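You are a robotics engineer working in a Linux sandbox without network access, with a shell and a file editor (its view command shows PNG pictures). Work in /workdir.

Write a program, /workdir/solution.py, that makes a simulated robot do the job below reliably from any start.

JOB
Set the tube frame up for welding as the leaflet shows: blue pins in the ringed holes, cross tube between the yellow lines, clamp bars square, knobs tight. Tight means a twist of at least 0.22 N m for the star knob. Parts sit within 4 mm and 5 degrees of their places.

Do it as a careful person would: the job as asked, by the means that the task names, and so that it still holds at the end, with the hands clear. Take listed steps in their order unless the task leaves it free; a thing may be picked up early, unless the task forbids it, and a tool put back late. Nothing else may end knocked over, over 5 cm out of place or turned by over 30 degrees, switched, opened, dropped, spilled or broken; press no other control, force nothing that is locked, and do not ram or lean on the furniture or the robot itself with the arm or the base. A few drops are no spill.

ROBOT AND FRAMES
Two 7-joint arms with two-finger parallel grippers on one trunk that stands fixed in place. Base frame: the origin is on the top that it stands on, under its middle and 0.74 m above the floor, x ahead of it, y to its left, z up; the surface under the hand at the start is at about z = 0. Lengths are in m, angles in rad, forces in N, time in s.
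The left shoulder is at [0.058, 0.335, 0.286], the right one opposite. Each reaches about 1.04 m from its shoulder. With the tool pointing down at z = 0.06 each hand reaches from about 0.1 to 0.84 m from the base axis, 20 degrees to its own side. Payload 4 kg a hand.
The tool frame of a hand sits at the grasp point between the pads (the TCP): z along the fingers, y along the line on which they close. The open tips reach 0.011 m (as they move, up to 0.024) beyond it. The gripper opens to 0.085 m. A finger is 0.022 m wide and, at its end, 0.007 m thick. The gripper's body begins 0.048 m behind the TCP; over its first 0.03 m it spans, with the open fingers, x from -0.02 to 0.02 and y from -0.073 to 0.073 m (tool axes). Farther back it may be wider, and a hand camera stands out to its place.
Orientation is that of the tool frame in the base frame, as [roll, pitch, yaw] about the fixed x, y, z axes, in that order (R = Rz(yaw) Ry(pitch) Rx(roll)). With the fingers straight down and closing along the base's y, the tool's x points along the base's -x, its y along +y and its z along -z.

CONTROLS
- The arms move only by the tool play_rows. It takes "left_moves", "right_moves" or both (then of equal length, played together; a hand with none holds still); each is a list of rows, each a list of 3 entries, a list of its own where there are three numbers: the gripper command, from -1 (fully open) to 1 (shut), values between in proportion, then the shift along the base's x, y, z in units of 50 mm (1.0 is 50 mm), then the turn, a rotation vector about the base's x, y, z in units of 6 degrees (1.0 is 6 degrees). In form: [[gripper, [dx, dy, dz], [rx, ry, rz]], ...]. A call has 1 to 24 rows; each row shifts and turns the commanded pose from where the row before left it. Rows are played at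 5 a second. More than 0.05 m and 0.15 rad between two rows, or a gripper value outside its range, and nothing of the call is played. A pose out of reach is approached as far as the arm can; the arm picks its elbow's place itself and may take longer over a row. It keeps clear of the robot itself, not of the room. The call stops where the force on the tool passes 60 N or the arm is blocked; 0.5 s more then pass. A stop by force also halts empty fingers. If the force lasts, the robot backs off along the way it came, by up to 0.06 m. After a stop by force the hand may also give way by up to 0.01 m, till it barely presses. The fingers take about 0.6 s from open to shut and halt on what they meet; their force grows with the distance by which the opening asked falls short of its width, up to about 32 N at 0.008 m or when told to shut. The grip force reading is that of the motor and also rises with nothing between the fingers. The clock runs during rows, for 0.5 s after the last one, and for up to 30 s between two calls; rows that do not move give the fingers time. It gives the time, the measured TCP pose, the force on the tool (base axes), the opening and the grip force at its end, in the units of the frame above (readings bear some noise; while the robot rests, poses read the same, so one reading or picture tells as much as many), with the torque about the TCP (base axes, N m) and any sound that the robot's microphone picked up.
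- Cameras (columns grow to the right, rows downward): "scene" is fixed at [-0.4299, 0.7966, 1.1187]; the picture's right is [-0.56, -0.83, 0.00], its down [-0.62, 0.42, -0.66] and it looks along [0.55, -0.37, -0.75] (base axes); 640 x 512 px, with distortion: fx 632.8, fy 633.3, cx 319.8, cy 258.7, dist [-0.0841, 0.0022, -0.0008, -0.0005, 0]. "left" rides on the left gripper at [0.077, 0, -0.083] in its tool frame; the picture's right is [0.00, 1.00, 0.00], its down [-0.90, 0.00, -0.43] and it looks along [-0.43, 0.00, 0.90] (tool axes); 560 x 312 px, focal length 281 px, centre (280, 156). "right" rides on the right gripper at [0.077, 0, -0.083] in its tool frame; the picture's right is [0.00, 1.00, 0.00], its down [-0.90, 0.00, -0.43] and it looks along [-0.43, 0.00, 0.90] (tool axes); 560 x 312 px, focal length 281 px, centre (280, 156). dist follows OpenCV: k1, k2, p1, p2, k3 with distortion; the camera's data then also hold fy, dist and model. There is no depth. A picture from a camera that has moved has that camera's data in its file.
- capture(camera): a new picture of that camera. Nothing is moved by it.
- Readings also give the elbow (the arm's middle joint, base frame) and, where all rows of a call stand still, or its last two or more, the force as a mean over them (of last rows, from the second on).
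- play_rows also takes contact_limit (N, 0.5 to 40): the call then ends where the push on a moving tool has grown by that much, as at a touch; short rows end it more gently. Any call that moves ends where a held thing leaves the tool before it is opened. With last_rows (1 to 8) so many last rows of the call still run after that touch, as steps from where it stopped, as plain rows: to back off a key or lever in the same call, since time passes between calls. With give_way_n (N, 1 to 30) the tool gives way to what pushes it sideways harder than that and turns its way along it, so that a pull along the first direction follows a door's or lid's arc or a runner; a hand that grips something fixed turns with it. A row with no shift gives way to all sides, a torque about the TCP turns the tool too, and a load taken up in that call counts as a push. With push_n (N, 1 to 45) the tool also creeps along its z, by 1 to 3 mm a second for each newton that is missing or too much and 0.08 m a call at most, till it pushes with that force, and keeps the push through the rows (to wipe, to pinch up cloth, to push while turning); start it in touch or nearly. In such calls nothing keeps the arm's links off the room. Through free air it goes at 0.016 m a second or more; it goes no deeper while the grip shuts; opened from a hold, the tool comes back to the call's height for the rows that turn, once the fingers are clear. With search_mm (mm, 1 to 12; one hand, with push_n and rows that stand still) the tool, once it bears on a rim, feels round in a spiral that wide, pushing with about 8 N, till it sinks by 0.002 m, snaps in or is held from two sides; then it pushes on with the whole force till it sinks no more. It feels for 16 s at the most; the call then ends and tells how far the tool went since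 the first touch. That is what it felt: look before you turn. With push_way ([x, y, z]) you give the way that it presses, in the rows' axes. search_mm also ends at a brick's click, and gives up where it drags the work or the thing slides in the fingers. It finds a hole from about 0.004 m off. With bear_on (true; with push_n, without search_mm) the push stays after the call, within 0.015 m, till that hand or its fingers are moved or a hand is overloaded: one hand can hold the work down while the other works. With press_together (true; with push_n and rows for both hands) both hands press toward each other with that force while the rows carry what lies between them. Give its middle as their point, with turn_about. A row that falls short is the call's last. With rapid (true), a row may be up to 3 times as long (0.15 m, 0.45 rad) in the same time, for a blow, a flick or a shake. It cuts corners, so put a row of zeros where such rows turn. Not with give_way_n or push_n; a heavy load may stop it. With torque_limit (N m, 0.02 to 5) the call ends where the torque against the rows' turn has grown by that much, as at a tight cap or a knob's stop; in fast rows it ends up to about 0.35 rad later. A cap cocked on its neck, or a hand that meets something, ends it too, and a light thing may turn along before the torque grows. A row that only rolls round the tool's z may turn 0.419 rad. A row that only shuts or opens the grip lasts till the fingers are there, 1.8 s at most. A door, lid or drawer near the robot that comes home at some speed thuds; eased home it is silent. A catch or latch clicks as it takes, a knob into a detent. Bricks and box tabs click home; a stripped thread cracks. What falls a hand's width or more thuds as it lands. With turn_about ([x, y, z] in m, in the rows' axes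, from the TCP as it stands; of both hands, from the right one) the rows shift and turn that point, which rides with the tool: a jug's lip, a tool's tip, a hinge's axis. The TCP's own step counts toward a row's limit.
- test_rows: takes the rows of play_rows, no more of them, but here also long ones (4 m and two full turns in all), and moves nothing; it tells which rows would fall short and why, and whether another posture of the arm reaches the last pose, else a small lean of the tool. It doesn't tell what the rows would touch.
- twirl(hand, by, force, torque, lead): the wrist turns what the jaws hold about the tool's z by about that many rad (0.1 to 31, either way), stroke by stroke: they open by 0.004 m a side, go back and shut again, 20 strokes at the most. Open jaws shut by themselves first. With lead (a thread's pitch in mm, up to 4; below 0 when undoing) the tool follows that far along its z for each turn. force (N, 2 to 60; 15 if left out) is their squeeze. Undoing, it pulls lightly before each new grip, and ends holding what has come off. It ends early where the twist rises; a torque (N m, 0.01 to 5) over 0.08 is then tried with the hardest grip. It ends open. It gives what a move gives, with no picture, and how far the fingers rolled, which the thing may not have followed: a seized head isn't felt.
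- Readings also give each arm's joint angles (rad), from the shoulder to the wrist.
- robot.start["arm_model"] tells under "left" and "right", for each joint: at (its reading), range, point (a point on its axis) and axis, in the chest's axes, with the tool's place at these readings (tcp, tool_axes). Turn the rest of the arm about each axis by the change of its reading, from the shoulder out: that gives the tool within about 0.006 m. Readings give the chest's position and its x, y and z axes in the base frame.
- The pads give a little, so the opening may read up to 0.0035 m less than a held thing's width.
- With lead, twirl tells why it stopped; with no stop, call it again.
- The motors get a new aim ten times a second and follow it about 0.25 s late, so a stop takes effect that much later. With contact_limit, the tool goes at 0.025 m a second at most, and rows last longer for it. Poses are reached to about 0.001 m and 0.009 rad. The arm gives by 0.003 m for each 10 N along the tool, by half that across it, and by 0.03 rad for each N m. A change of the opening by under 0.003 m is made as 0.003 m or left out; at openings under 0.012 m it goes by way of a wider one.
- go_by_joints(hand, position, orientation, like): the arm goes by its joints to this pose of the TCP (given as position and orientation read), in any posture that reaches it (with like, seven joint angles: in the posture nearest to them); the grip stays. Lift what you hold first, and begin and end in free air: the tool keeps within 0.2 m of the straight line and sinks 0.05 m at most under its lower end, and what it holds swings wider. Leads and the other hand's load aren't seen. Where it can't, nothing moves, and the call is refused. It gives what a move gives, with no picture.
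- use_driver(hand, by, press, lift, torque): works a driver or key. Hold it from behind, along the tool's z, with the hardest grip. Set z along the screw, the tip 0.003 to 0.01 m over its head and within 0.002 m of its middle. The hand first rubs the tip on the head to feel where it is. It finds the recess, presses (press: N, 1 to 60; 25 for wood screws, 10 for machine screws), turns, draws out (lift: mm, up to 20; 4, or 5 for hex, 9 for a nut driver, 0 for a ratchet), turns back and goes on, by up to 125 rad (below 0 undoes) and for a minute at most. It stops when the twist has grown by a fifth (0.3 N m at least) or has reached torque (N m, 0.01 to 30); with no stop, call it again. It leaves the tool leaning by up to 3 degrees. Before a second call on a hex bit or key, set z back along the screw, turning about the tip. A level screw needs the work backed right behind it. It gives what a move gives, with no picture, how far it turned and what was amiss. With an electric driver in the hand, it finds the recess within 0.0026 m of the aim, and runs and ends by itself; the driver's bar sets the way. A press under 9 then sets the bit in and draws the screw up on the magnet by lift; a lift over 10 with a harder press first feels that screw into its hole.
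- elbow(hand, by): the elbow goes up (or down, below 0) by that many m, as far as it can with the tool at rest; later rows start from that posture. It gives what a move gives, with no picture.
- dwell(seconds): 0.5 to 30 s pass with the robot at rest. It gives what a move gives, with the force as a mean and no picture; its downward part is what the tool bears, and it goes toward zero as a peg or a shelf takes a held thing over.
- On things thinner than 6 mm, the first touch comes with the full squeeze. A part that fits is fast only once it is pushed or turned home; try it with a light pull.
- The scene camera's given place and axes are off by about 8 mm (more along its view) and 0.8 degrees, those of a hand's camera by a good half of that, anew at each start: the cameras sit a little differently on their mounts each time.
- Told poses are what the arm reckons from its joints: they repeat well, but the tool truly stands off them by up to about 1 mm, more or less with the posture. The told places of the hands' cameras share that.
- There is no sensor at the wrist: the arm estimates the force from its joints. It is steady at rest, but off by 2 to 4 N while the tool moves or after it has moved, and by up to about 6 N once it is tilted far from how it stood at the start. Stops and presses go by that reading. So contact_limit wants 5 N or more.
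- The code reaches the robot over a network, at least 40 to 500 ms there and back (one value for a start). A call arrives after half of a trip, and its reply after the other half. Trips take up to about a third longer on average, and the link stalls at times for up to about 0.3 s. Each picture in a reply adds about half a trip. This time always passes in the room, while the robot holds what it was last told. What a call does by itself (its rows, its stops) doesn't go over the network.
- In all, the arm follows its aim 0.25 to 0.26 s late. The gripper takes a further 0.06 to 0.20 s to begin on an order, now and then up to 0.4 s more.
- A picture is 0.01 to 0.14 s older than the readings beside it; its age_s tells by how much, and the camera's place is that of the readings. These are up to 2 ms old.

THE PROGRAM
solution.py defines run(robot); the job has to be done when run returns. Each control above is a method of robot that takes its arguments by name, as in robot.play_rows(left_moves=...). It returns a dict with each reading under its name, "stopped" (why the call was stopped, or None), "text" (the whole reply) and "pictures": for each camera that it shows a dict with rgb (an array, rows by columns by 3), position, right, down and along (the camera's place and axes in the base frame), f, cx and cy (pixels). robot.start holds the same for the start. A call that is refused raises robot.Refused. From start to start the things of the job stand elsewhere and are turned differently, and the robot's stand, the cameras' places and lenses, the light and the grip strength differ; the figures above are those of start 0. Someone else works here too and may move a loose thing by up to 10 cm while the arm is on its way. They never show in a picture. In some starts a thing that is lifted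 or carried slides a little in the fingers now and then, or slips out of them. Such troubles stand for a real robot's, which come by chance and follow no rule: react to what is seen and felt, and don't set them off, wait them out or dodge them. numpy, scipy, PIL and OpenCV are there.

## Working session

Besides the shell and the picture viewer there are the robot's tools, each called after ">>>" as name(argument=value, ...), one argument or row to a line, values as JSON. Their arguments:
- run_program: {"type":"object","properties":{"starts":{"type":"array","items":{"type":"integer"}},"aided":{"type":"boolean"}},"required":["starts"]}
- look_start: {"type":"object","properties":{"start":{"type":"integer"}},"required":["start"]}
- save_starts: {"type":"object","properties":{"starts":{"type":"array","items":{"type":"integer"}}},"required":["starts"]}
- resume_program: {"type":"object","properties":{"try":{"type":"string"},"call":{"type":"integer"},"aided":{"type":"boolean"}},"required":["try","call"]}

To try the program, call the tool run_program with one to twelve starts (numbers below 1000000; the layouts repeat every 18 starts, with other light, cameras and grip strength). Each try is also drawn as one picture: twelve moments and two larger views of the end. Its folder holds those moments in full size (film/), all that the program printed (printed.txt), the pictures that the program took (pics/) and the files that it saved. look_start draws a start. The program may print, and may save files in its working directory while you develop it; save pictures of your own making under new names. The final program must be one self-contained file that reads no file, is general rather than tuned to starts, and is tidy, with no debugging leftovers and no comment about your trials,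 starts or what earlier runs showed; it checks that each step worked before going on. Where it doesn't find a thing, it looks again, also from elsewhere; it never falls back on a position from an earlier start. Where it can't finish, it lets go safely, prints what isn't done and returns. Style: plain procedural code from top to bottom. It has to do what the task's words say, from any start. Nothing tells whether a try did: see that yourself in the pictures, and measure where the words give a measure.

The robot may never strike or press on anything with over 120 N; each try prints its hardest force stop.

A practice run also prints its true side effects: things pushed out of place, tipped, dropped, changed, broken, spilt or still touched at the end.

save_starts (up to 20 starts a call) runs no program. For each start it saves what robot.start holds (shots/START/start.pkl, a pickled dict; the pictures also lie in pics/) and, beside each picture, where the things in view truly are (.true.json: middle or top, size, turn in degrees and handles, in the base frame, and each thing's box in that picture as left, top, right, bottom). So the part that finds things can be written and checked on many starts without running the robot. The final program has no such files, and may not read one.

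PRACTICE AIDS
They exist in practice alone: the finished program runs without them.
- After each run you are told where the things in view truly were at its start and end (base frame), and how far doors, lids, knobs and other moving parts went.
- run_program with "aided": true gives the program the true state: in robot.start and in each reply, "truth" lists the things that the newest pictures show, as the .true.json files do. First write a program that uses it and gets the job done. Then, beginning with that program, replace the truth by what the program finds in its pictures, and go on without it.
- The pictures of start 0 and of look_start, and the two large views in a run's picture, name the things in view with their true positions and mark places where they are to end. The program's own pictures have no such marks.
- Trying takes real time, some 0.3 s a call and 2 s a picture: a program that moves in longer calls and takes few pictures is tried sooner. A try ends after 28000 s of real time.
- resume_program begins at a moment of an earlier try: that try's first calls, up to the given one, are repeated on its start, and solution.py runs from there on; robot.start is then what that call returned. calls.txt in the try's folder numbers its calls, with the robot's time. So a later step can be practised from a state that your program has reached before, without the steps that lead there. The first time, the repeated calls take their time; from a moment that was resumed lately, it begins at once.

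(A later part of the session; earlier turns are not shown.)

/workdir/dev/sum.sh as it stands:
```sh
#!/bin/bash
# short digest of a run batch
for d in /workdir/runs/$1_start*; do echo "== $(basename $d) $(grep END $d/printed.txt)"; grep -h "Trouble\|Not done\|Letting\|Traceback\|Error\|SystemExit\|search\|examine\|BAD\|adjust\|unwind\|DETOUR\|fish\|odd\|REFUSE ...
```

>>> run_program(
  starts=[103,104,110,93,94,96,97,98,99,74],
  aided=true,
)

```text
start 103: the program ran to its end; ended at 1267 s after 612 calls; force stops 0; side effects: none; picture: runs/042_start103/film.png
truly, at the start (base frame, m): stop pin middle [0.339, -0.066, 0.025], turned -112.0 degrees; stop pin middle [0.317, -0.119, 0.025], turned -112.0 degrees; stop pin middle [0.295, -0.173, 0.025], turned -112.0 degrees; stop pin middle [0.394, -0.089, 0.025], turned -112.0 degrees; stop pin middle [0.372, -0.142, 0.025], turned -112.0 degrees; stop pin middle [0.35, -0.196, 0.025], turned -112.0 degrees; long mitred tube middle [0.462, 0.574, 0.01], turned -7.0 degrees; short mitred tube middle [0.451, 0.43, 0.01], turned -128.0 degrees; clamp bar middle [0.251, -0.249, 0.005], turned -95.0 degrees; long mitred tube middle [0.539, 0.665, 0.01], turned -38.0 degrees; short mitred tube middle [0.543, 0.417, 0.01], turned -101.0 degrees; clamp bar middle [0.332, -0.366, 0.005], turned -87.0 degrees; cross tube middle [0.6, 0.416, 0.01], turned -99.0 degrees; star knob middle [0.568, -0.171, 0.012], turned 82.0 degrees; star knob middle [0.421, -0.296, 0.012], turned -127.0 degrees; beech pin block middle [0.344, -0.131, 0.011], turned -112.0 degrees
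truly, at the end (base frame, m): stop pin middle [0.265, 0.08, 0.039], turned -103.0 degrees; stop pin middle [0.352, 0.008, 0.039], turned -154.0 degrees; stop pin middle [0.505, 0.23, 0.039], turned -58.0 degrees; stop pin middle [0.309, 0.274, 0.039], turned -80.0 degrees; stop pin middle [0.418, 0.301, 0.039], turned -59.0 degrees; stop pin middle [0.461, 0.034, 0.039], turned -80.0 degrees; long mitred tube middle [0.461, 0.137, 0.046], turned 77.0 degrees; short mitred tube middle [0.413, 0.279, 0.046], turned 167.0 degrees; clamp bar middle [0.402, 0.228, 0.061], turned -103.0 degrees; long mitred tube middle [0.309, 0.171, 0.046], turned -103.0 degrees; short mitred tube middle [0.356, 0.03, 0.046], turned -13.0 degrees; clamp bar middle [0.368, 0.082, 0.061], turned -103.0 degrees; cross tube middle [0.385, 0.154, 0.046], turned 167.0 degrees; star knob middle [0.402, 0.229, 0.078], turned 93.0 degrees; star knob middle [0.368, 0.08, 0.078], turned -110.0 degrees; oilstone case middle [0.225, -0.548, 0.023], turned -107.0 degrees

start 104: the program ran to its end; ended at 1027 s after 512 calls; force stops 0; side effects: none; picture: runs/042_start104/film.png
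truly, at the start (base frame, m): stop pin middle [0.4, -0.115, 0.025], turned -85.0 degrees; stop pin middle [0.405, -0.173, 0.025], turned -85.0 degrees; stop pin middle [0.41, -0.231, 0.025], turned -85.0 degrees; stop pin middle [0.46, -0.11, 0.025], turned -85.0 degrees; stop pin middle [0.465, -0.168, 0.025], turned -85.0 degrees; stop pin middle [0.47, -0.226, 0.025], turned -85.0 degrees; long mitred tube middle [0.291, 0.564, 0.01], turned 4.0 degrees; short mitred tube middle [0.301, 0.447, 0.01], turned -77.0 degrees; clamp bar middle [0.27, -0.248, 0.005], turned -65.0 degrees; long mitred tube middle [0.362, 0.662, 0.01], turned -169.0 degrees; short mitred tube middle [0.38, 0.454, 0.01], turned -85.0 degrees; clamp bar middle [0.344, -0.411, 0.005], turned -94.0 degrees; cross tube middle [0.494, 0.452, 0.01], turned -100.0 degrees; star knob middle [0.524, -0.135, 0.012], turned -83.0 degrees; star knob middle [0.621, -0.159, 0.012], turned 97.0 degrees; leaflet middle [0.603, 0.157, 0.133], turned -85.0 degrees
truly, at the end (base frame, m): stop pin middle [0.326, 0.285, 0.039], turned -34.0 degrees; stop pin middle [0.353, -0.014, 0.039], turned -58.0 degrees; stop pin middle [0.248, 0.027, 0.039], turned -34.0 degrees; stop pin middle [0.43, 0.244, 0.039], turned -55.0 degrees; stop pin middle [0.231, 0.226, 0.039], turned -34.0 degrees; stop pin middle [0.448, 0.044, 0.039], turned -53.0 degrees; long mitred tube middle [0.262, 0.129, 0.046], turned -85.0 degrees; short mitred tube middle [0.327, 0.263, 0.046], turned -175.0 degrees; clamp bar middle [0.333, 0.211, 0.061], turned -85.0 degrees; long mitred tube middle [0.417, 0.142, 0.046], turned 95.0 degrees; short mitred tube middle [0.35, 0.009, 0.046], turned 6.0 degrees; clamp bar middle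 [0.346, 0.061, 0.061], turned -85.0 degrees; cross tube middle [0.339, 0.136, 0.046], turned -175.0 degrees; star knob middle [0.333, 0.209, 0.078], turned -67.0 degrees; star knob middle [0.345, 0.062, 0.078], turned 115.0 degrees; oilstone case middle [0.404, -0.582, 0.023], turned -89.0 degrees

start 110: the program ran to its end; ended at 1072 s after 525 calls; force stops 0; side effects: none; picture: runs/042_start110/film.png
truly, at the start (base frame, m): stop pin middle [0.189, 0.032, 0.025], turned -135.0 degrees; stop pin middle [0.148, -0.009, 0.025], turned -135.0 degrees; stop pin middle [0.107, -0.05, 0.025], turned -135.0 degrees; stop pin middle [0.232, -0.01, 0.025], turned -135.0 degrees; stop pin middle [0.191, -0.051, 0.025], turned -135.0 degrees; stop pin middle [0.15, -0.092, 0.025], turned -135.0 degrees; long mitred tube middle [0.747, 0.398, 0.01], turned -54.0 degrees; short mitred tube middle [0.664, 0.272, 0.01], turned -149.0 degrees; clamp bar middle [0.082, -0.159, 0.005], turned -146.0 degrees; long mitred tube middle [0.896, 0.379, 0.01], turned -33.0 degrees; short mitred tube middle [0.702, 0.216, 0.01], turned -152.0 degrees; clamp bar middle [-0.06, -0.107, 0.005], turned -143.0 degrees; cross tube middle [0.787, 0.115, 0.01], turned -165.0 degrees; star knob middle [0.254, -0.12, 0.012], turned -143.0 degrees; star knob middle [0.205, -0.236, 0.012], turned -112.0 degrees; leaflet middle [0.554, -0.072, 0.133], turned -149.0 degrees
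truly, at the end (base frame, m): stop pin middle [0.434, 0.281, 0.039], turned -69.0 degrees; stop pin middle [0.285, 0.055, 0.039], turned -94.0 degrees; stop pin middle [0.548, 0.115, 0.039], turned -78.0 degrees; stop pin middle [0.383, 0.002, 0.039], turned -124.0 degrees; stop pin middle [0.269, 0.166, 0.039], turned -100.0 degrees; stop pin middle [0.532, 0.226, 0.039], turned -77.0 degrees; long mitred tube middle [0.452, 0.077, 0.046], turned 34.0 degrees; short mitred tube middle [0.514, 0.213, 0.046], turned 125.0 degrees; clamp bar middle [0.47, 0.183, 0.061], turned -145.0 degrees; long mitred tube middle [0.364, 0.205, 0.046], turned -145.0 degrees; short mitred tube middle [0.304, 0.069, 0.046], turned -56.0 degrees; clamp bar middle [0.346, 0.098, 0.061], turned -145.0 degrees; cross tube middle [0.408, 0.141, 0.046], turned -56.0 degrees; star knob middle [0.469, 0.182, 0.078], turned -116.0 degrees; star knob middle [0.346, 0.097, 0.078], turned -105.0 degrees; welding rod pack middle [0.261, -0.386, 0.025], turned -143.0 degrees

start 93: the program ran to its end; ended at 1078 s after 548 calls; force stops 0; side effects: none; picture: runs/042_start93/film.png
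truly, at the start (base frame, m): stop pin middle [0.391, -0.075, 0.025], turned -62.0 degrees; stop pin middle [0.418, -0.127, 0.025], turned -62.0 degrees; stop pin middle [0.445, -0.178, 0.025], turned -62.0 degrees; stop pin middle [0.444, -0.047, 0.025], turned -62.0 degrees; stop pin middle [0.471, -0.098, 0.025], turned -62.0 degrees; stop pin middle [0.498, -0.15, 0.025], turned -62.0 degrees; long mitred tube middle [0.235, 0.642, 0.01], turned 26.0 degrees; short mitred tube middle [0.329, 0.491, 0.01], turned -72.0 degrees; clamp bar middle [0.386, -0.259, 0.005], turned -82.0 degrees; long mitred tube middle [0.272, 0.735, 0.01], turned -171.0 degrees; short mitred tube middle [0.382, 0.494, 0.01], turned -81.0 degrees; clamp bar middle [0.522, -0.329, 0.005], turned -62.0 degrees; cross tube middle [0.43, 0.515, 0.01], turned -75.0 degrees; star knob middle [0.598, -0.007, 0.012], turned -112.0 degrees; star knob middle [0.592, -0.18, 0.012], turned 158.0 degrees; leaflet middle [0.625, 0.279, 0.133], turned -84.0 degrees
truly, at the end (base frame, m): stop pin middle [0.316, 0.332, 0.039], turned -10.0 degrees; stop pin middle [0.355, 0.034, 0.039], turned -32.0 degrees; stop pin middle [0.422, 0.295, 0.039], turned -5.0 degrees; stop pin middle [0.448, 0.097, 0.039], turned -50.0 degrees; stop pin middle [0.249, 0.071, 0.039], turned -32.0 degrees; stop pin middle [0.223, 0.27, 0.039], turned -8.0 degrees; long mitred tube middle [0.258, 0.173, 0.046], turned -83.0 degrees; short mitred tube middle [0.32, 0.31, 0.046], turned -173.0 degrees; clamp bar middle [0.345, 0.108, 0.061], turned -83.0 degrees; long mitred tube middle [0.413, 0.192, 0.046], turned 97.0 degrees; short mitred tube middle [0.352, 0.057, 0.046], turned 7.0 degrees; clamp bar middle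 [0.326, 0.258, 0.061], turned -82.0 degrees; cross tube middle [0.335, 0.183, 0.046], turned -173.0 degrees; star knob middle [0.326, 0.256, 0.078], turned -97.0 degrees; star knob middle [0.344, 0.109, 0.078], turned 178.0 degrees; oilstone case middle [0.428, -0.531, 0.023], turned -87.0 degrees

start 94: the program ran to its end; ended at 1459 s after 731 calls; force stops 0; side effects: none; picture: runs/042_start94/film.png
truly, at the start (base frame, m): stop pin middle [0.201, -0.069, 0.025], turned -164.0 degrees; stop pin middle [0.145, -0.085, 0.025], turned -164.0 degrees; stop pin middle [0.089, -0.102, 0.025], turned -164.0 degrees; stop pin middle [0.217, -0.127, 0.025], turned -164.0 degrees; stop pin middle [0.162, -0.143, 0.025], turned -164.0 degrees; stop pin middle [0.106, -0.159, 0.025], turned -164.0 degrees; long mitred tube middle [0.742, 0.316, 0.01], turned -56.0 degrees; short mitred tube middle [0.631, 0.274, 0.01], turned -167.0 degrees; clamp bar middle [0.001, -0.147, 0.005], turned -154.0 degrees; long mitred tube middle [0.806, 0.387, 0.01], turned 144.0 degrees; short mitred tube middle [0.649, 0.188, 0.01], turned -139.0 degrees; clamp bar middle [-0.08, -0.172, 0.005], turned -129.0 degrees; cross tube middle [0.707, 0.148, 0.01], turned -146.0 degrees; star knob middle [0.344, -0.199, 0.012], turned -120.0 degrees; star knob middle [0.187, -0.28, 0.012], turned -161.0 degrees; leaflet middle [0.583, -0.082, 0.133], turned -148.0 degrees
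truly, at the end (base frame, m): stop pin middle [0.39, 0.25, 0.039], turned -112.0 degrees; stop pin middle [0.329, -0.027, 0.039], turned -131.0 degrees; stop pin middle [0.221, 0.142, 0.039], turned 179.0 degrees; stop pin middle [0.486, 0.192, 0.039], turned -112.0 degrees; stop pin middle [0.498, 0.08, 0.039], turned -113.0 degrees; stop pin middle [0.232, 0.03, 0.039], turned -132.0 degrees; long mitred tube middle [0.401, 0.045, 0.046], turned 33.0 degrees; short mitred tube middle [0.252, 0.043, 0.046], turned -57.0 degrees; clamp bar middle [0.296, 0.071, 0.061], turned -148.0 degrees; long mitred tube middle [0.317, 0.176, 0.046], turned -148.0 degrees; short mitred tube middle [0.467, 0.18, 0.046], turned 122.0 degrees; clamp bar middle [0.422, 0.15, 0.061], turned -148.0 degrees; cross tube middle [0.359, 0.11, 0.046], turned 122.0 degrees; star knob middle [0.422, 0.15, 0.078], turned -94.0 degrees; star knob middle [0.295, 0.07, 0.078], turned -151.0 degrees; welding rod pack middle [0.194, -0.41, 0.025], turned -145.0 degrees

start 96: the program ran to its end; ended at 1124 s after 527 calls; force stops 0; side effects: none; picture: runs/042_start96/film.png
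truly, at the start (base frame, m): stop pin middle [0.152, -0.048, 0.025], turned -136.0 degrees; stop pin middle [0.11, -0.089, 0.025], turned -136.0 degrees; stop pin middle [0.068, -0.129, 0.025], turned -136.0 degrees; stop pin middle [0.194, -0.092, 0.025], turned -136.0 degrees; stop pin middle [0.152, -0.132, 0.025], turned -136.0 degrees; stop pin middle [0.11, -0.172, 0.025], turned -136.0 degrees; long mitred tube middle [0.569, 0.463, 0.01], turned -46.0 degrees; short mitred tube middle [0.548, 0.282, 0.01], turned -158.0 degrees; clamp bar middle [-0.025, -0.161, 0.005], turned -120.0 degrees; long mitred tube middle [0.72, 0.428, 0.01], turned -56.0 degrees; short mitred tube middle [0.628, 0.265, 0.01], turned -136.0 degrees; clamp bar middle [-0.117, -0.189, 0.005], turned -149.0 degrees; cross tube middle [0.639, 0.206, 0.01], turned -148.0 degrees; star knob middle [0.245, -0.204, 0.012], turned -103.0 degrees; star knob middle [0.191, -0.329, 0.012], turned -112.0 degrees; leaflet middle [0.578, -0.09, 0.133], turned -137.0 degrees
truly, at the end (base frame, m): stop pin middle [0.185, 0.096, 0.039], turned -115.0 degrees; stop pin middle [0.328, 0.236, 0.039], turned -70.0 degrees; stop pin middle [0.219, -0.011, 0.039], turned -114.0 degrees; stop pin middle [0.468, 0.092, 0.039], turned -91.0 degrees; stop pin middle [0.325, -0.048, 0.039], turned -114.0 degrees; stop pin middle [0.434, 0.199, 0.039], turned -70.0 degrees; long mitred tube middle [0.381, 0.038, 0.046], turned 44.0 degrees; short mitred tube middle [0.418, 0.183, 0.046], turned 134.0 degrees; clamp bar middle [0.272, 0.041, 0.061], turned -136.0 degrees; long mitred tube middle [0.272, 0.15, 0.046], turned -136.0 degrees; short mitred tube middle [0.235, 0.005, 0.046], turned -46.0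 degrees; clamp bar middle [0.38, 0.146, 0.061], turned 44.0 degrees; cross tube middle [0.326, 0.094, 0.046], turned 134.0 degrees; star knob middle [0.381, 0.145, 0.078], turned -80.0 degrees; star knob middle [0.272, 0.04, 0.078], turned -113.0 degrees; welding rod pack middle [0.27, -0.45, 0.025], turned -134.0 degrees

start 97: the program ran to its end; ended at 1167 s after 567 calls; force stops 0; side effects: none; picture: runs/042_start97/film.png
truly, at the start (base frame, m): stop pin middle [0.17, -0.058, 0.025], turned -131.0 degrees; stop pin middle [0.132, -0.102, 0.025], turned -131.0 degrees; stop pin middle [0.094, -0.146, 0.025], turned -131.0 degrees; stop pin middle [0.216, -0.098, 0.025], turned -131.0 degrees; stop pin middle [0.178, -0.142, 0.025], turned -131.0 degrees; stop pin middle [0.14, -0.185, 0.025], turned -131.0 degrees; long mitred tube middle [0.663, 0.402, 0.01], turned -50.0 degrees; short mitred tube middle [0.562, 0.318, 0.01], turned -165.0 degrees; clamp bar middle [0.02, -0.189, 0.005], turned -132.0 degrees; long mitred tube middle [0.749, 0.425, 0.01], turned -58.0 degrees; short mitred tube middle [0.607, 0.232, 0.01], turned -149.0 degrees; clamp bar middle [-0.074, -0.229, 0.005], turned -167.0 degrees; cross tube middle [0.688, 0.202, 0.01], turned -153.0 degrees; star knob middle [0.298, -0.262, 0.012], turned -132.0 degrees; star knob middle [0.196, -0.313, 0.012], turned -149.0 degrees; leaflet middle [0.524, -0.111, 0.133], turned -133.0 degrees
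truly, at the end (base frame, m): stop pin middle [0.188, 0.128, 0.039], turned -111.0 degrees; stop pin middle [0.443, 0.217, 0.039], turned -68.0 degrees; stop pin middle [0.217, 0.019, 0.039], turned -112.0 degrees; stop pin middle [0.471, 0.109, 0.039], turned -89.0 degrees; stop pin middle [0.339, 0.26, 0.039], turned -68.0 degrees; stop pin middle [0.321, -0.023, 0.039], turned -111.0 degrees; long mitred tube middle [0.381, 0.061, 0.046], turned 41.0 degrees; short mitred tube middle [0.426, 0.202, 0.046], turned 131.0 degrees; clamp bar middle [0.274, 0.068, 0.061], turned -139.0 degrees; long mitred tube middle [0.279, 0.177, 0.046], turned -139.0 degrees; short mitred tube middle [0.234, 0.035, 0.046], turned -49.0 degrees; clamp bar middle [0.387, 0.168, 0.061], turned 41.0 degrees; cross tube middle [0.329, 0.12, 0.046], turned -49.0 degrees; star knob middle [0.386, 0.166, 0.078], turned -102.0 degrees; star knob middle [0.272, 0.068, 0.078], turned -141.0 degrees; welding rod pack middle [0.244, -0.422, 0.025], turned -137.0 degrees

start 98: the program ran to its end; ended at 1234 s after 635 calls; force stops 0; side effects: none; picture: runs/042_start98/film.png
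truly, at the start (base frame, m): stop pin middle [0.206, -0.024, 0.025], turned -143.0 degrees; stop pin middle [0.159, -0.058, 0.025], turned -143.0 degrees; stop pin middle [0.113, -0.093, 0.025], turned -143.0 degrees; stop pin middle [0.242, -0.072, 0.025], turned -143.0 degrees; stop pin middle [0.195, -0.106, 0.025], turned -143.0 degrees; stop pin middle [0.149, -0.141, 0.025], turned -143.0 degrees; long mitred tube middle [0.666, 0.439, 0.01], turned -40.0 degrees; short mitred tube middle [0.548, 0.379, 0.01], turned 65.0 degrees; clamp bar middle [0.048, -0.173, 0.005], turned -135.0 degrees; long mitred tube middle [0.751, 0.446, 0.01], turned -37.0 degrees; short mitred tube middle [0.619, 0.309, 0.01], turned -109.0 degrees; clamp bar middle [-0.053, -0.201, 0.005], turned -134.0 degrees; cross tube middle [0.727, 0.232, 0.01], turned -167.0 degrees; star knob middle [0.264, -0.16, 0.012], turned -139.0 degrees; star knob middle [0.403, -0.229, 0.012], turned -142.0 degrees; leaflet middle [0.595, -0.057, 0.133], turned -135.0 degrees
truly, at the end (base frame, m): stop pin middle [0.278, 0.021, 0.039], turned -143.0 degrees; stop pin middle [0.237, 0.125, 0.039], turned -120.0 degrees; stop pin middle [0.369, 0.274, 0.039], turned -75.0 degrees; stop pin middle [0.387, -0.008, 0.039], turned -120.0 degrees; stop pin middle [0.519, 0.141, 0.039], turned -96.0 degrees; stop pin middle [0.477, 0.245, 0.039], turned -74.0 degrees; long mitred tube middle [0.437, 0.082, 0.046], turned 48.0 degrees; short mitred tube middle [0.293, 0.037, 0.046], turned -42.0 degrees; clamp bar middle [0.328, 0.077, 0.061], turned -132.0 degrees; long mitred tube middle [0.32, 0.185, 0.046], turned -132.0 degrees; short mitred tube middle [0.462, 0.229, 0.046], turned 139.0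 degrees; clamp bar middle [0.427, 0.19, 0.061], turned 49.0 degrees; cross tube middle [0.377, 0.133, 0.046], turned 138.0 degrees; star knob middle [0.427, 0.188, 0.078], turned -108.0 degrees; star knob middle [0.327, 0.076, 0.078], turned -142.0 degrees; welding rod pack middle [0.36, -0.414, 0.025], turned -130.0 degrees

start 99: the program ran to its end; ended at 1280 s after 594 calls; force stops 0; side effects: none; picture: runs/042_start99/film.png
truly, at the start (base frame, m): stop pin middle [0.362, -0.144, 0.025], turned -100.0 degrees; stop pin middle [0.352, -0.201, 0.025], turned -100.0 degrees; stop pin middle [0.342, -0.258, 0.025], turned -100.0 degrees; stop pin middle [0.421, -0.155, 0.025], turned -100.0 degrees; stop pin middle [0.411, -0.212, 0.025], turned -100.0 degrees; stop pin middle [0.401, -0.269, 0.025], turned -100.0 degrees; long mitred tube middle [0.458, 0.52, 0.01], turned -5.0 degrees; short mitred tube middle [0.429, 0.396, 0.01], turned -85.0 degrees; clamp bar middle [0.197, -0.216, 0.005], turned -100.0 degrees; long mitred tube middle [0.294, 0.62, 0.01], turned -22.0 degrees; short mitred tube middle [0.497, 0.379, 0.01], turned -95.0 degrees; clamp bar middle [0.215, -0.358, 0.005], turned -127.0 degrees; cross tube middle [0.627, 0.373, 0.01], turned -67.0 degrees; star knob middle [0.486, -0.152, 0.012], turned -177.0 degrees; star knob middle [0.54, -0.327, 0.012], turned -157.0 degrees; beech pin block middle [0.382, -0.207, 0.011], turned -100.0 degrees
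truly, at the end (base frame, m): stop pin middle [0.368, 0.257, 0.039], turned -59.0 degrees; stop pin middle [0.344, -0.042, 0.039], turned 35.0 degrees; stop pin middle [0.247, 0.017, 0.039], turned -61.0 degrees; stop pin middle [0.448, 0.0, 0.039], turned -84.0 degrees; stop pin middle [0.464, 0.199, 0.039], turned -61.0 degrees; stop pin middle [0.264, 0.216, 0.039], turned -39.0 degrees; long mitred tube middle [0.434, 0.101, 0.046], turned 85.0 degrees; short mitred tube middle [0.365, 0.235, 0.046], turned 175.0 degrees; clamp bar middle [0.362, 0.182, 0.061], turned -95.0 degrees; long mitred tube middle [0.278, 0.115, 0.046], turned -95.0 degrees; short mitred tube middle [0.346, -0.02, 0.046], turned -5.0 degrees; clamp bar middle [0.349, 0.034, 0.061], turned -95.0 degrees; cross tube middle [0.356, 0.107, 0.046], turned 175.0 degrees; star knob middle [0.348, 0.032, 0.078], turned -160.0 degrees; star knob middle [0.361, 0.181, 0.078], turned -133.0 degrees; oilstone case middle [0.295, -0.61, 0.023], turned -99.0 degrees

start 74: the program ran to its end; ended at 1378 s after 657 calls; force stops 0; side effects: none; picture: runs/042_start74/film.png
truly, at the start (base frame, m): stop pin middle [0.189, 0.032, 0.025], turned -135.0 degrees; stop pin middle [0.148, -0.009, 0.025], turned -135.0 degrees; stop pin middle [0.107, -0.05, 0.025], turned -135.0 degrees; stop pin middle [0.232, -0.01, 0.025], turned -135.0 degrees; stop pin middle [0.191, -0.051, 0.025], turned -135.0 degrees; stop pin middle [0.15, -0.092, 0.025], turned -135.0 degrees; long mitred tube middle [0.747, 0.398, 0.01], turned -54.0 degrees; short mitred tube middle [0.664, 0.272, 0.01], turned -149.0 degrees; clamp bar middle [0.082, -0.159, 0.005], turned -146.0 degrees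; long mitred tube middle [0.896, 0.379, 0.01], turned -33.0 degrees; short mitred tube middle [0.702, 0.216, 0.01], turned -152.0 degrees; clamp bar middle [-0.06, -0.107, 0.005], turned -143.0 degrees; cross tube middle [0.787, 0.115, 0.01], turned -165.0 degrees; star knob middle [0.254, -0.12, 0.012], turned -143.0 degrees; star knob middle [0.205, -0.236, 0.012], turned -112.0 degrees; leaflet middle [0.554, -0.072, 0.133], turned -149.0 degrees
truly, at the end (base frame, m): stop pin middle [0.433, 0.28, 0.039], turned -77.0 degrees; stop pin middle [0.285, 0.055, 0.039], turned -101.0 degrees; stop pin middle [0.548, 0.115, 0.039], turned -71.0 degrees; stop pin middle [0.383, 0.002, 0.039], turned -123.0 degrees; stop pin middle [0.269, 0.167, 0.039], turned -100.0 degrees; stop pin middle [0.532, 0.227, 0.039], turned -78.0 degrees; long mitred tube middle [0.452, 0.076, 0.046], turned 35.0 degrees; short mitred tube middle [0.513, 0.213, 0.046], turned 125.0 degrees; clamp bar middle [0.47, 0.183, 0.061], turned -145.0 degrees; long mitred tube middle [0.364, 0.205, 0.046], turned -145.0 degrees; short mitred tube middle [0.303, 0.069, 0.046], turned -55.0 degrees; clamp bar middle [0.347, 0.099, 0.061], turned -145.0 degrees; cross tube middle [0.408, 0.14, 0.046], turned -55.0 degrees; star knob middle [0.469, 0.182, 0.078], turned -112.0 degrees; star knob middle [0.346, 0.097, 0.078], turned -109.0 degrees; welding rod pack middle [0.261, -0.386, 0.025], turned -143.0 degrees
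```

```bash
cd /workdir && dev/sum.sh 042 150 22
```

```text
== 042_start103 [612 1267s p96] END cpu 25
Trouble: the pin slipped out of the left hand.
[184 268s p35] search pin
[191 277s p37] examine pin at [ 0.2866 -0.1337  0.033 ] yaw 0.0 up 1.000 q0.70 s1.00
Trouble: the pin slipped out of the left hand.
[244 350s p45] search pin
[250 357s p47] examine pin at [ 0.1803 -0.1907  0.0218] yaw 16.1 up 0.995 q0.79 s1.00
Trouble: the left hand can't get down with the long tube.
[369 530s p59] examine long tube at [0.5402 0.6652 0.0097] yaw 141.9 up 1.000 q0.00 s0.00
== 042_start104 [512 1027s p77] END cpu 17
[268 354s p43]   check BAD [1.7 0.1 0.1 7.2] long tube at [0.416  0.1444 0.0461] yaw -84.4 up 1.000 q0.98 s0.95 sure
[268 354s p43]   adjust
[456 598s p70]    NUDGED beech pin block [0.435, -0.171, 0.011] [0.433, -0.171, 0.011] play_rows [0.2596, 0.7229, 0.3498] [0.5252, -0.1328, 0.0286]
== 042_start110 [525 1072s p79] END cpu 18
[0 0s p0] unwind left
Trouble: the cross tube slipped out of the left hand.
[354 483s p55] search cross tube
== 042_start74 [657 1378s p100] END cpu 22
[0 0s p0] unwind left
Trouble: the short tube slipped out of the left hand.
[329 495s p52] search short tube
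[354 531s p58]   check BAD [0.2 0.5 0.1 0.6] long tube at [0.453  0.0759 0.0459] yaw -145.4 up 1.000 q1.00 s0.73 sure
[363 544s p60]   check BAD [0.5 0.4 0.1 1.7] long tube at [0.3649 0.2046 0.0459] yaw 34.7 up 1.000 q1.00 s0.72 sure
Trouble: the fingers met something beside the short tube.
[373 560s p61] examine short tube at [0.6687 0.2396 0.01  ] yaw 19.2 up 1.000 q1.00 s1.00
Trouble: the cross tube slipped out of the left hand.
[429 653s p67] search cross tube
Trouble: the cross tube slipped out of the left hand.
[450 684s p70] search cross tube
[485 735s p77]   check BAD [0.5 0.  0.1 3.3] cross tube at [0.4091 0.1398 0.0459] yaw 124.8 up 1.000 q0.59 s0.42
[485 735s p77] examine cross tube at [0.4091 0.1398 0.0459] yaw 124.8 up 1.000 q0.59 s0.42
[493 747s p79] examine clamp bar at [-0.0605 -0.1078  0.005 ] yaw -53.3 up 1.000 q0.81 s0.98
== 042_start93 [548 1078s p81] END cpu 20
[265 347s p44]   check BAD [1.9 0.1 0.1 0.6] long tube at [0.4121 0.1948 0.0461] yaw -82.7 up 1.000 q1.00 s0.97 sure
[265 347s p44]   adjust
[313 409s p51]   check BAD [2.1 0.6 0.1 2. ] long tube at [0.2578 0.1753 0.0461] yaw 97.4 up 1.000 q1.00 s0.95 sure
[313 409s p51]   adjust
== 042_start94 [731 1459s p106] END cpu 23
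[0 0s p0] unwind left
[59 94s p12] unwind right
[265 396s p42]    NUDGED leaflet [0.583, -0.082, 0.133] [0.569, -0.102, 0.133] play_rows [0.3797, 0.031, 0.1336] [0.3668, -0.6446, 0.3502]
[289 437s p46]   check BAD [0.1 0.8 2.3 4.9] long tube at [0.4013 0.0442 0.0483] yaw -147.2 up 1.000 q0.39 s0.96
[289 437s p46] examine long tube at [0.4013 0.0442 0.0483] yaw -147.2 up 1.000 q0.39 s0.96
Trouble: the long tube slipped out of the left hand.
[315 477s p49] search long tube
[402 595s p64]   check BAD [1.1 0.7 0.1 0.2] long tube at [0.3162 0.1755 0.0461] yaw 32.5 up 1.000 q0.97 s0.93 sure
[402 595s p64]   adjust
[433 642s p67]   check BAD [0.8 0.2 0.  2. ] long tube at [0.3186 0.1763 0.046 ] yaw 32.4 up 1.000 q1.00 s0.93 sure
[433 642s p67]   adjust
Trouble: the fingers met something beside the short tube.
[472 708s p71] examine short tube at [0.6485 0.1874 0.01  ] yaw 41.0 up 1.000 q1.00 s1.00
Trouble: the cross tube is no longer where it was.
[543 819s p80] examine cross tube at [0.698 0.155 0.01 ] yaw 21.7 up 1.000 q1.00 s1.00
Trouble: the clamp bar slipped out of the right hand.
[635 965s p91] search clamp bar
[682 1035s p99]    NUDGED leaflet [0.569, -0.102, 0.133] [0.596, -0.131, 0.133] play_rows [0.4236, 0.146, 0.1646] [0.3666, -0.6453, 0.3502]
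== 042_start96 [527 1124s p74] END cpu 16
[0 0s p0] unwind left
== 042_start97 [567 1167s p84] END cpu 19
[0 0s p0] unwind left
[88 126s p22] examine pin at [ 0.1701 -0.0574  0.033 ] yaw 0.0 up 1.000 q0.86 s1.00
Trouble: the cross tube slipped out of the left hand.
[368 508s p57] search cross tube
[475 672s p70] examine knob at [ 0.1968 -0.311   0.0101] yaw 66.4 up 0.996 q0.95 s1.00
[482 682s p72] examine knob at [ 0.2987 -0.2604  0.012 ] yaw 10.8 up 1.000 q0.81 s1.00
== 042_start98 [635 1234s p95] END cpu 24
Trouble: the pin slipped out of the left hand.
[176 243s p32] search pin
[303 408s p54]   check BAD [0.9 1.  0.  4.5] long tube at [0.3198 0.1829 0.046 ] yaw 48.6 up 1.000 q0.98 s0.96 sure
[303 408s p54]   adjust
[327 443s p57]   check BAD [1.2 0.5 0.  5. ] long tube at [0.3179 0.184  0.046 ] yaw 48.2 up 1.000 q0.95 s0.93 sure
[327 443s p57]   adjust
[504 696s p77] examine knob at [ 0.4024 -0.2265  0.0087] yaw 2.7 up 0.998 q0.96 s1.00
[557 950s p85] MOVE knob [0.075 0.   ] left cost 0.72 play 0.016 DETOUR cpu 3.0
[579 983s p87] examine knob at [ 0.3077 -0.1268  0.0114] yaw -0.0 up 1.000 q0.00 s0.00
[621 1212s p92]    NUDGED leaflet [0.595, -0.057, 0.133] [0.598, -0.058, 0.133] play_rows [0.3631, 0.1667, 0.2223] [0.3664, -0.6457, 0.3501]
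== 042_start99 [594 1280s p87] END cpu 19
Trouble: the pin slipped out of the right hand.
[184 294s p31] search pin
[190 302s p33] examine pin at [ 0.3921 -0.2014  0.033 ] yaw 0.0 up 1.000 q0.75 s1.00
[327 503s p50]   check BAD [1.7 0.5 0.2 5.9] long tube at [0.4338 0.1033 0.0462] yaw -94.3 up 1.000 q1.00 s0.95 sure
[327 503s p50]   adjust
[369 568s p57] examine short tube at [0.4962 0.3802 0.01  ] yaw 85.1 up 1.000 q0.98 s0.71
```

```bash
cd /workdir && grep -n "leaflet" runs/042_start94/printed.txt | cut -c1-200; grep -B8 -A3 "NUDGED" runs/042_start94/printed.txt | cut -c1-230; awk '$1>=225 && $1<=266' runs/042_start94/joints.txt | cut -c1-200;  awk '$1>=655 && $1<=683' runs/042_start94/joints.txt | cut -c1-200
```

```text
10:[110 182s p23] survey leaflet [ 0.5879 -0.0839 -2.5742  0.21    0.0965  0.167   0.      1.732 ]
65:[265 396s p42]    NUDGED leaflet [0.583, -0.082, 0.133] [0.569, -0.102, 0.133] play_rows [0.3797, 0.031, 0.1336] [0.3668, -0.6446, 0.3502]
164:[682 1035s p99]    NUDGED leaflet [0.569, -0.102, 0.133] [0.596, -0.131, 0.133] play_rows [0.4236, 0.146, 0.1646] [0.3666, -0.6453, 0.3502]
[232 354s p39]   again pin at [ 0.1054 -0.1593  0.033 ] yaw -2.2 up 1.000 q1.00 s1.00 sure | err [-0.6 -0.3  0. ] mm tilt 0 yaw -164.0
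[237 360s p39]   picked gap 0.0248 held [0.0004 0.     0.0189]
[241 365s p40]   in hand [0. 0. 0.] turn [0. 0. 0.] NOT SEEN pin at [0.2335 0.0294 0.1167] yaw -170.0 up 1.000 q0.00 s0.00 | err [ 0.5 -0.6 -0.3] mm tilt 0 yaw -132.0
[248 376s p40]   lowered [-0.4  0.3 -0.  -3.9  4.   4.6] [1.3, 0.0, 9.2]
[251 379s p41]   check OK [0.9 1.1 0.  0. ] pin at [0.2313 0.03   0.047 ] yaw -149.7 up 1.000 q1.00 s1.00 sure | err [-0.7  0.  -0. ] mm tilt 0 yaw -132.0
[251 379s p41] MOVE long tube (0, 0.0775) left cost 0.30 pick [ 0.7279  0.3357  0.0278  2.1681 -0.      0.    ] put [ 0.3797  0.0314  0.0638 -2.5743 -0.      0.    ] play 0.016 direct cpu 0.0
[255 385s p42]   again long tube at [0.7417 0.3149 0.01  ] yaw 124.2 up 1.000 q1.00 s1.00 sure | err [-0.3 -1.1 -0. ] mm tilt 0 yaw -56.0
[262 394s p42]   picked gap 0.0201 held [0.0244 0.     0.0183]
[265 396s p42]    NUDGED leaflet [0.583, -0.082, 0.133] [0.569, -0.102, 0.133] play_rows [0.3797, 0.031, 0.1336] [0.3668, -0.6446, 0.3502]
[267 402s p43]   in hand [0. 0. 0.] turn [0. 0. 0.] NOT SEEN long tube at [0.4011 0.0444 0.1151] yaw -147.5 up 1.000 q0.00 s0.00 | err [-65.9 -41.6  36.1] mm tilt 19 yaw 32.0
[275 415s p43]   lowered [-0.1 -0.1  2.4 -0.3 -5.  -1.6] [0.2, 0.1, 1.7]
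[276 416s p43]   slid [ 0.1 -0.2  2.2  4.7 -4.  -1.6] [-1.0, 2.0, 0.6]
--
[649 983s p94]   picked gap 0.0279 held [0.0465 0.     0.0056]
[653 989s p95]   in hand [0.4 0.1 0.1] turn [-0.  -0.4 -0. ]  clamp bar at [0.2967 0.0709 0.1302] yaw -57.6 up 1.000 q0.00 s0.00 | err [ 0.7 -0.1  0.2] mm tilt 1 yaw -148.0
[656 995s p95]   lowered [-0.3  0.6 -0.   0.2 -8.5 -1.5] [-0.6, -0.8, 0.5]
[659 999s p96]   check OK [0.2 0.4 0.  2.9] clamp bar at [0.2969 0.0701 0.061 ] yaw -57.7 up 1.000 q1.00 s0.55 sure | err [ 0.9 -0.9  0. ] mm tilt 0 yaw -148.0
[659 999s p96] review
[665 1005s p98] MOVE knob [-0.075  0.   ] left cost 0.55 pick [ 0.3436 -0.2026  0.0289 -2.1007 -0.      0.    ] put [ 0.4232  0.1461  0.0949 -1.3962 -0.      0.    ] play 0.016 direct cpu 0.6
[675 1027s p99]   again knob at [ 0.3443 -0.1981  0.012 ] yaw 23.5 up 1.000 q1.00 s1.00 sure | err [ 0.3  0.9 -0. ] mm tilt 0 yaw -120.0
[679 1033s p99]   picked gap 0.0435 held [0.0047 0.     0.0174]
[682 1035s p99]    NUDGED leaflet [0.569, -0.102, 0.133] [0.596, -0.131, 0.133] play_rows [0.4236, 0.146, 0.1646] [0.3666, -0.6453, 0.3502]
[683 1039s p100]   in hand [-0.3 -0.4  0.3] turn [-0.   0.2 -0. ]  knob at [0.4225 0.1502 0.1469] yaw -80.1 up 1.000 q0.00 s0.00 | err [-0.5  0.2 -0.1] mm tilt 1 yaw -79.0
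[686 1044s p100]   lowered [-0.4 -0.4 -1.6  2.9  0.7  2. ] [0.2, -1.4, 2.6]
[687 1044s p100]    text twirl fingers rolled: 14.992 strokes: 6
225 play_rows 346 L [1.019, 0.473, 0.171, 2.285, -0.089, 0.585, 0.223] [0.2221, 0.1388, 0.0658] R [-0.367, 0.333, 0.632, 1.367, -0.19, 1.506, 2.281] [0.3668, -0.6445, 0.3503]
226 play_rows 347 L [1.019, 0.473, 0.171, 2.285, -0.089, 0.585, 0.223] [0.2221, 0.1388, 0.0658] R [-0.367, 0.333, 0.632, 1.367, -0.19, 1.506, 2.281] [0.3668, -0.6445, 0.3503]
227 play_rows 349 L [1.044, 0.286, 0.19, 2.208, -0.033, 0.846, 0.173] [0.2223, 0.1391, 0.1361] R [-0.367, 0.333, 0.632, 1.367, -0.19, 1.506, 2.281] [0.3668, -0.6445, 0.3502]
229 play_rows 350 L [1.044, 0.286, 0.19, 2.206, -0.033, 0.846, 0.173] [0.2222, 0.1393, 0.1357] R [-0.367, 0.333, 0.632, 1.367, -0.19, 1.506, 2.281] [0.3668, -0.6445, 0.3503]
231 play_rows 354 L [1.478, 0.703, 0.192, 1.496, -0.319, 1.1, -0.766] [0.1097, -0.1617, 0.1208] R [-0.367, 0.333, 0.632, 1.367, -0.19, 1.506, 2.281] [0.3667, -0.6446, 0.3503]
234 play_rows 356 L [1.482, 0.766, 0.192, 1.552, -0.356, 0.979, -0.721] [0.1089, -0.1606, 0.074] R [-0.367, 0.333, 0.632, 1.367, -0.19, 1.506, 2.281] [0.3668, -0.6445, 0.3503]
235 play_rows 357 L [1.48, 0.77, 0.192, 1.546, -0.358, 0.986, -0.726] [0.1086, -0.1607, 0.0736] R [-0.367, 0.333, 0.632, 1.367, -0.19, 1.506, 2.281] [0.3668, -0.6445, 0.3503]
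236 play_rows 359 L [1.473, 0.806, 0.182, 1.562, -0.368, 0.935, -0.712] [0.1086, -0.1602, 0.0513] R [-0.367, 0.333, 0.632, 1.367, -0.19, 1.506, 2.281] [0.3668, -0.6445, 0.3503]
237 play_rows 360 L [1.475, 0.805, 0.182, 1.56, -0.368, 0.935, -0.712] [0.1086, -0.1603, 0.0516] R [-0.367, 0.333, 0.632, 1.367, -0.19, 1.506, 2.281] [0.3668, -0.6445, 0.3503]
238 play_rows 362 L [1.484, 0.696, 0.199, 1.508, -0.326, 1.093, -0.766] [0.1084, -0.1601, 0.1219] R [-0.367, 0.333, 0.632, 1.367, -0.19, 1.506, 2.281] [0.3668, -0.6445, 0.3502]
240 play_rows 365 L [1.168, 0.41, 0.372, 2.021, -0.401, 0.887, -0.71] [0.2367, 0.0299, 0.1353] R [-0.367, 0.333, 0.632, 1.367, -0.19, 1.506, 2.281] [0.3669, -0.6444, 0.3502]
243 play_rows 368 L [1.129, 0.515, 0.339, 2.072, -0.494, 0.763, -0.595] [0.2352, 0.0305, 0.0877] R [-0.367, 0.333, 0.632, 1.367, -0.19, 1.506, 2.281] [0.3668, -0.6445, 0.3503]
244 play_rows 369 L [1.127, 0.517, 0.339, 2.066, -0.494, 0.764, -0.595] [0.2366, 0.0301, 0.0876] R [-0.367, 0.333, 0.632, 1.367, -0.19, 1.506, 2.281] [0.3668, -0.6445, 0.3503]
245 play_rows 370 L [1.127, 0.517, 0.339, 2.066, -0.494, 0.764, -0.595] [0.2366, 0.03, 0.0877] R [-0.367, 0.333, 0.632, 1.367, -0.19, 1.506, 2.281] [0.3668, -0.6445, 0.3503]
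246 play_rows 371 L [1.136, 0.508, 0.339, 2.079, -0.494, 0.749, -0.6] [0.2356, 0.0296, 0.0883] R [-0.367, 0.333, 0.632, 1.367, -0.19, 1.506, 2.281] [0.3668, -0.6445, 0.3502]
247 play_rows 372 L [1.14, 0.513, 0.344, 2.073, -0.49, 0.754, -0.613] [0.2355, 0.0302, 0.0877] R [-0.367, 0.333, 0.632, 1.367, -0.19, 1.506, 2.281] [0.3668, -0.6445, 0.3503]
248 play_rows 376 L [1.1, 0.562, 0.302, 2.093, -0.536, 0.693, -0.548] [0.2355, 0.0304, 0.0656] R [-0.367, 0.333, 0.632, 1.367, -0.19, 1.506, 2.281] [0.3668, -0.6445, 0.3503]
249 play_rows 377 L [1.098, 0.56, 0.3, 2.094, -0.538, 0.691, -0.546] [0.2355, 0.0306, 0.0655] R [-0.367, 0.333, 0.632, 1.367, -0.19, 1.506, 2.281] [0.3668, -0.6445, 0.3503]
250 play_rows 379 L [1.154, 0.415, 0.367, 2.028, -0.415, 0.88, -0.679] [0.2356, 0.0306, 0.1327] R [-0.367, 0.333, 0.632, 1.367, -0.19, 1.506, 2.281] [0.3668, -0.6445, 0.3502]
252 play_rows 380 L [1.154, 0.415, 0.367, 2.028, -0.415, 0.88, -0.679] [0.2356, 0.0306, 0.1325] R [-0.367, 0.333, 0.632, 1.367, -0.19, 1.506, 2.281] [0.3668, -0.6445, 0.3502]
254 play_rows 385 L [0.045, 1.056, 0.162, 0.792, -0.143, 1.302, 1.047] [0.7286, 0.3359, 0.0977] R [-0.367, 0.333, 0.632, 1.367, -0.19, 1.506, 2.281] [0.3668, -0.6445, 0.3503]
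257 play_rows 388 L [0.042, 1.101, 0.15, 0.853, -0.147, 1.196, 1.052] [0.7273, 0.3347, 0.0497] R [-0.367, 0.333, 0.632, 1.367, -0.19, 1.506, 2.281] [0.3668, -0.6445, 0.3503]
258 play_rows 389 L [0.04, 1.103, 0.15, 0.85, -0.147, 1.197, 1.054] [0.728, 0.3361, 0.0498] R [-0.367, 0.333, 0.632, 1.367, -0.19, 1.506, 2.281] [0.3668, -0.6445, 0.3503]
259 play_rows 390 L [0.049, 1.098, 0.155, 0.862, -0.141, 1.185, 1.047] [0.7277, 0.3357, 0.0495] R [-0.367, 0.333, 0.632, 1.367, -0.19, 1.506, 2.281] [0.3667, -0.6446, 0.3503]
260 play_rows 391 L [0.04, 1.103, 0.15, 0.85, -0.147, 1.196, 1.054] [0.7279, 0.3357, 0.0494] R [-0.367, 0.333, 0.632, 1.367, -0.19, 1.506, 2.281] [0.3668, -0.6445, 0.3503]
261 play_rows 393 L [0.045, 1.131, 0.15, 0.86, -0.143, 1.161, 1.049] [0.7278, 0.3351, 0.0284] R [-0.367, 0.333, 0.632, 1.367, -0.19, 1.506, 2.281] [0.3667, -0.6446, 0.3503]
262 play_rows 394 L [0.045, 1.131, 0.15, 0.86, -0.143, 1.162, 1.051] [0.7276, 0.3347, 0.0284] R [-0.367, 0.333, 0.632, 1.367, -0.19, 1.506, 2.281] [0.3668, -0.6445, 0.3503]
263 play_rows 396 L [0.038, 1.049, 0.145, 0.805, -0.131, 1.295, 1.044] [0.7268, 0.3357, 0.099] R [-0.367, 0.333, 0.632, 1.367, -0.19, 1.506, 2.281] [0.3668, -0.6445, 0.3502]
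265 play_rows 401 L [1.147, 0.55, 0.581, 1.815, -0.377, 0.888, -0.953] [0.3797, 0.031, 0.1336] R [-0.368, 0.333, 0.63, 1.367, -0.19, 1.506, 2.281] [0.3668, -0.6446, 0.3502]
266 elbow 402 L [1.04, 0.529, 0.424, 1.805, -0.276, 0.869, -1.054] [0.3806, 0.0312, 0.1334] R [-0.367, 0.333, 0.63, 1.367, -0.19, 1.506, 2.281] [0.3668, -0.6445, 0.3503]
655 play_rows 991 L [-0.819, 0.311, 0.408, 1.365, -0.124, 1.491, -0.192] [0.2599, 0.722, 0.3504] R [1.274, 0.693, 0.162, 1.606, 0.257, 1.08, 0.86] [0.3184, 0.0352, 0.1157]
656 play_rows 995 L [-0.819, 0.311, 0.408, 1.365, -0.124, 1.491, -0.192] [0.2599, 0.722, 0.3504] R [1.264, 0.742, 0.155, 1.63, 0.255, 1.004, 0.838] [0.3182, 0.0359, 0.0842]
657 play_rows 997 L [-0.819, 0.311, 0.408, 1.365, -0.124, 1.491, -0.192] [0.2599, 0.722, 0.3504] R [1.264, 0.742, 0.154, 1.63, 0.255, 1.005, 0.838] [0.3181, 0.0358, 0.0843]
658 play_rows 999 L [-0.819, 0.311, 0.408, 1.365, -0.124, 1.491, -0.192] [0.2599, 0.722, 0.3504] R [1.26, 0.632, 0.143, 1.576, 0.262, 1.162, 0.869] [0.318, 0.035, 0.1523]
661 play_rows 1002 L [-0.819, 0.311, 0.408, 1.365, -0.124, 1.491, -0.192] [0.2599, 0.722, 0.3504] R [0.838, 0.447, 0.04, 1.304, -0.206, 1.323, 1.206] [0.3719, 0.0832, 0.306]
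664 play_rows 1005 L [-0.819, 0.311, 0.408, 1.365, -0.124, 1.491, -0.192] [0.2599, 0.7221, 0.3504] R [0.71, 0.665, -0.117, 1.213, -0.12, 1.344, 1.972] [0.4009, 0.0836, 0.2213]
667 play_rows 1010 L [-0.819, 0.311, 0.408, 1.365, -0.124, 1.491, -0.192] [0.26, 0.722, 0.3504] R [0.18, 0.475, 0.098, 1.121, -0.157, 1.593, 2.012] [0.5462, -0.2322, 0.3456]
669 play_rows 1014 L [-0.819, 0.311, 0.408, 1.365, -0.124, 1.491, -0.192] [0.26, 0.722, 0.3504] R [-0.489, 0.316, 0.45, 1.363, -0.133, 1.496, 2.101] [0.3662, -0.6455, 0.3503]
670 play_rows 1016 L [-0.819, 0.311, 0.408, 1.365, -0.124, 1.491, -0.192] [0.2599, 0.722, 0.3504] R [-0.487, 0.316, 0.45, 1.361, -0.133, 1.496, 2.101] [0.3666, -0.6453, 0.3501]
672 play_rows 1021 L [0.305, 0.583, 0.164, 1.21, -0.091, 1.358, -1.339] [0.5857, 0.2142, 0.2596] R [-0.487, 0.316, 0.45, 1.361, -0.133, 1.496, 2.101] [0.3665, -0.6453, 0.3502]
674 play_rows 1027 L [1.115, 0.876, 0.073, 1.18, -0.061, 1.084, -2.08] [0.3437, -0.2014, 0.0985] R [-0.487, 0.316, 0.45, 1.361, -0.133, 1.496, 2.101] [0.3666, -0.6452, 0.3502]
677 play_rows 1029 L [1.114, 0.935, 0.07, 1.222, -0.072, 0.984, -2.072] [0.342, -0.2016, 0.0521] R [-0.487, 0.316, 0.45, 1.361, -0.133, 1.496, 2.101] [0.3666, -0.6452, 0.3502]
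678 play_rows 1031 L [1.115, 0.97, 0.072, 1.23, -0.075, 0.941, -2.07] [0.3422, -0.2024, 0.0292] R [-0.487, 0.316, 0.45, 1.361, -0.133, 1.496, 2.101] [0.3666, -0.6453, 0.3502]
679 play_rows 1033 L [1.115, 0.969, 0.072, 1.232, -0.077, 0.941, -2.07] [0.3421, -0.2021, 0.0294] R [-0.489, 0.316, 0.45, 1.361, -0.133, 1.496, 2.101] [0.3666, -0.6453, 0.3502]
680 play_rows 1035 L [1.121, 0.878, 0.082, 1.171, -0.073, 1.096, -2.073] [0.3422, -0.2021, 0.0996] R [-0.489, 0.316, 0.45, 1.361, -0.133, 1.496, 2.101] [0.3666, -0.6453, 0.3502]
682 play_rows 1039 L [0.712, 0.407, 0.332, 1.864, -0.162, 0.897, -2.046] [0.4236, 0.146, 0.1646] R [-0.489, 0.316, 0.45, 1.361, -0.133, 1.496, 2.101] [0.3666, -0.6453, 0.3502]
```

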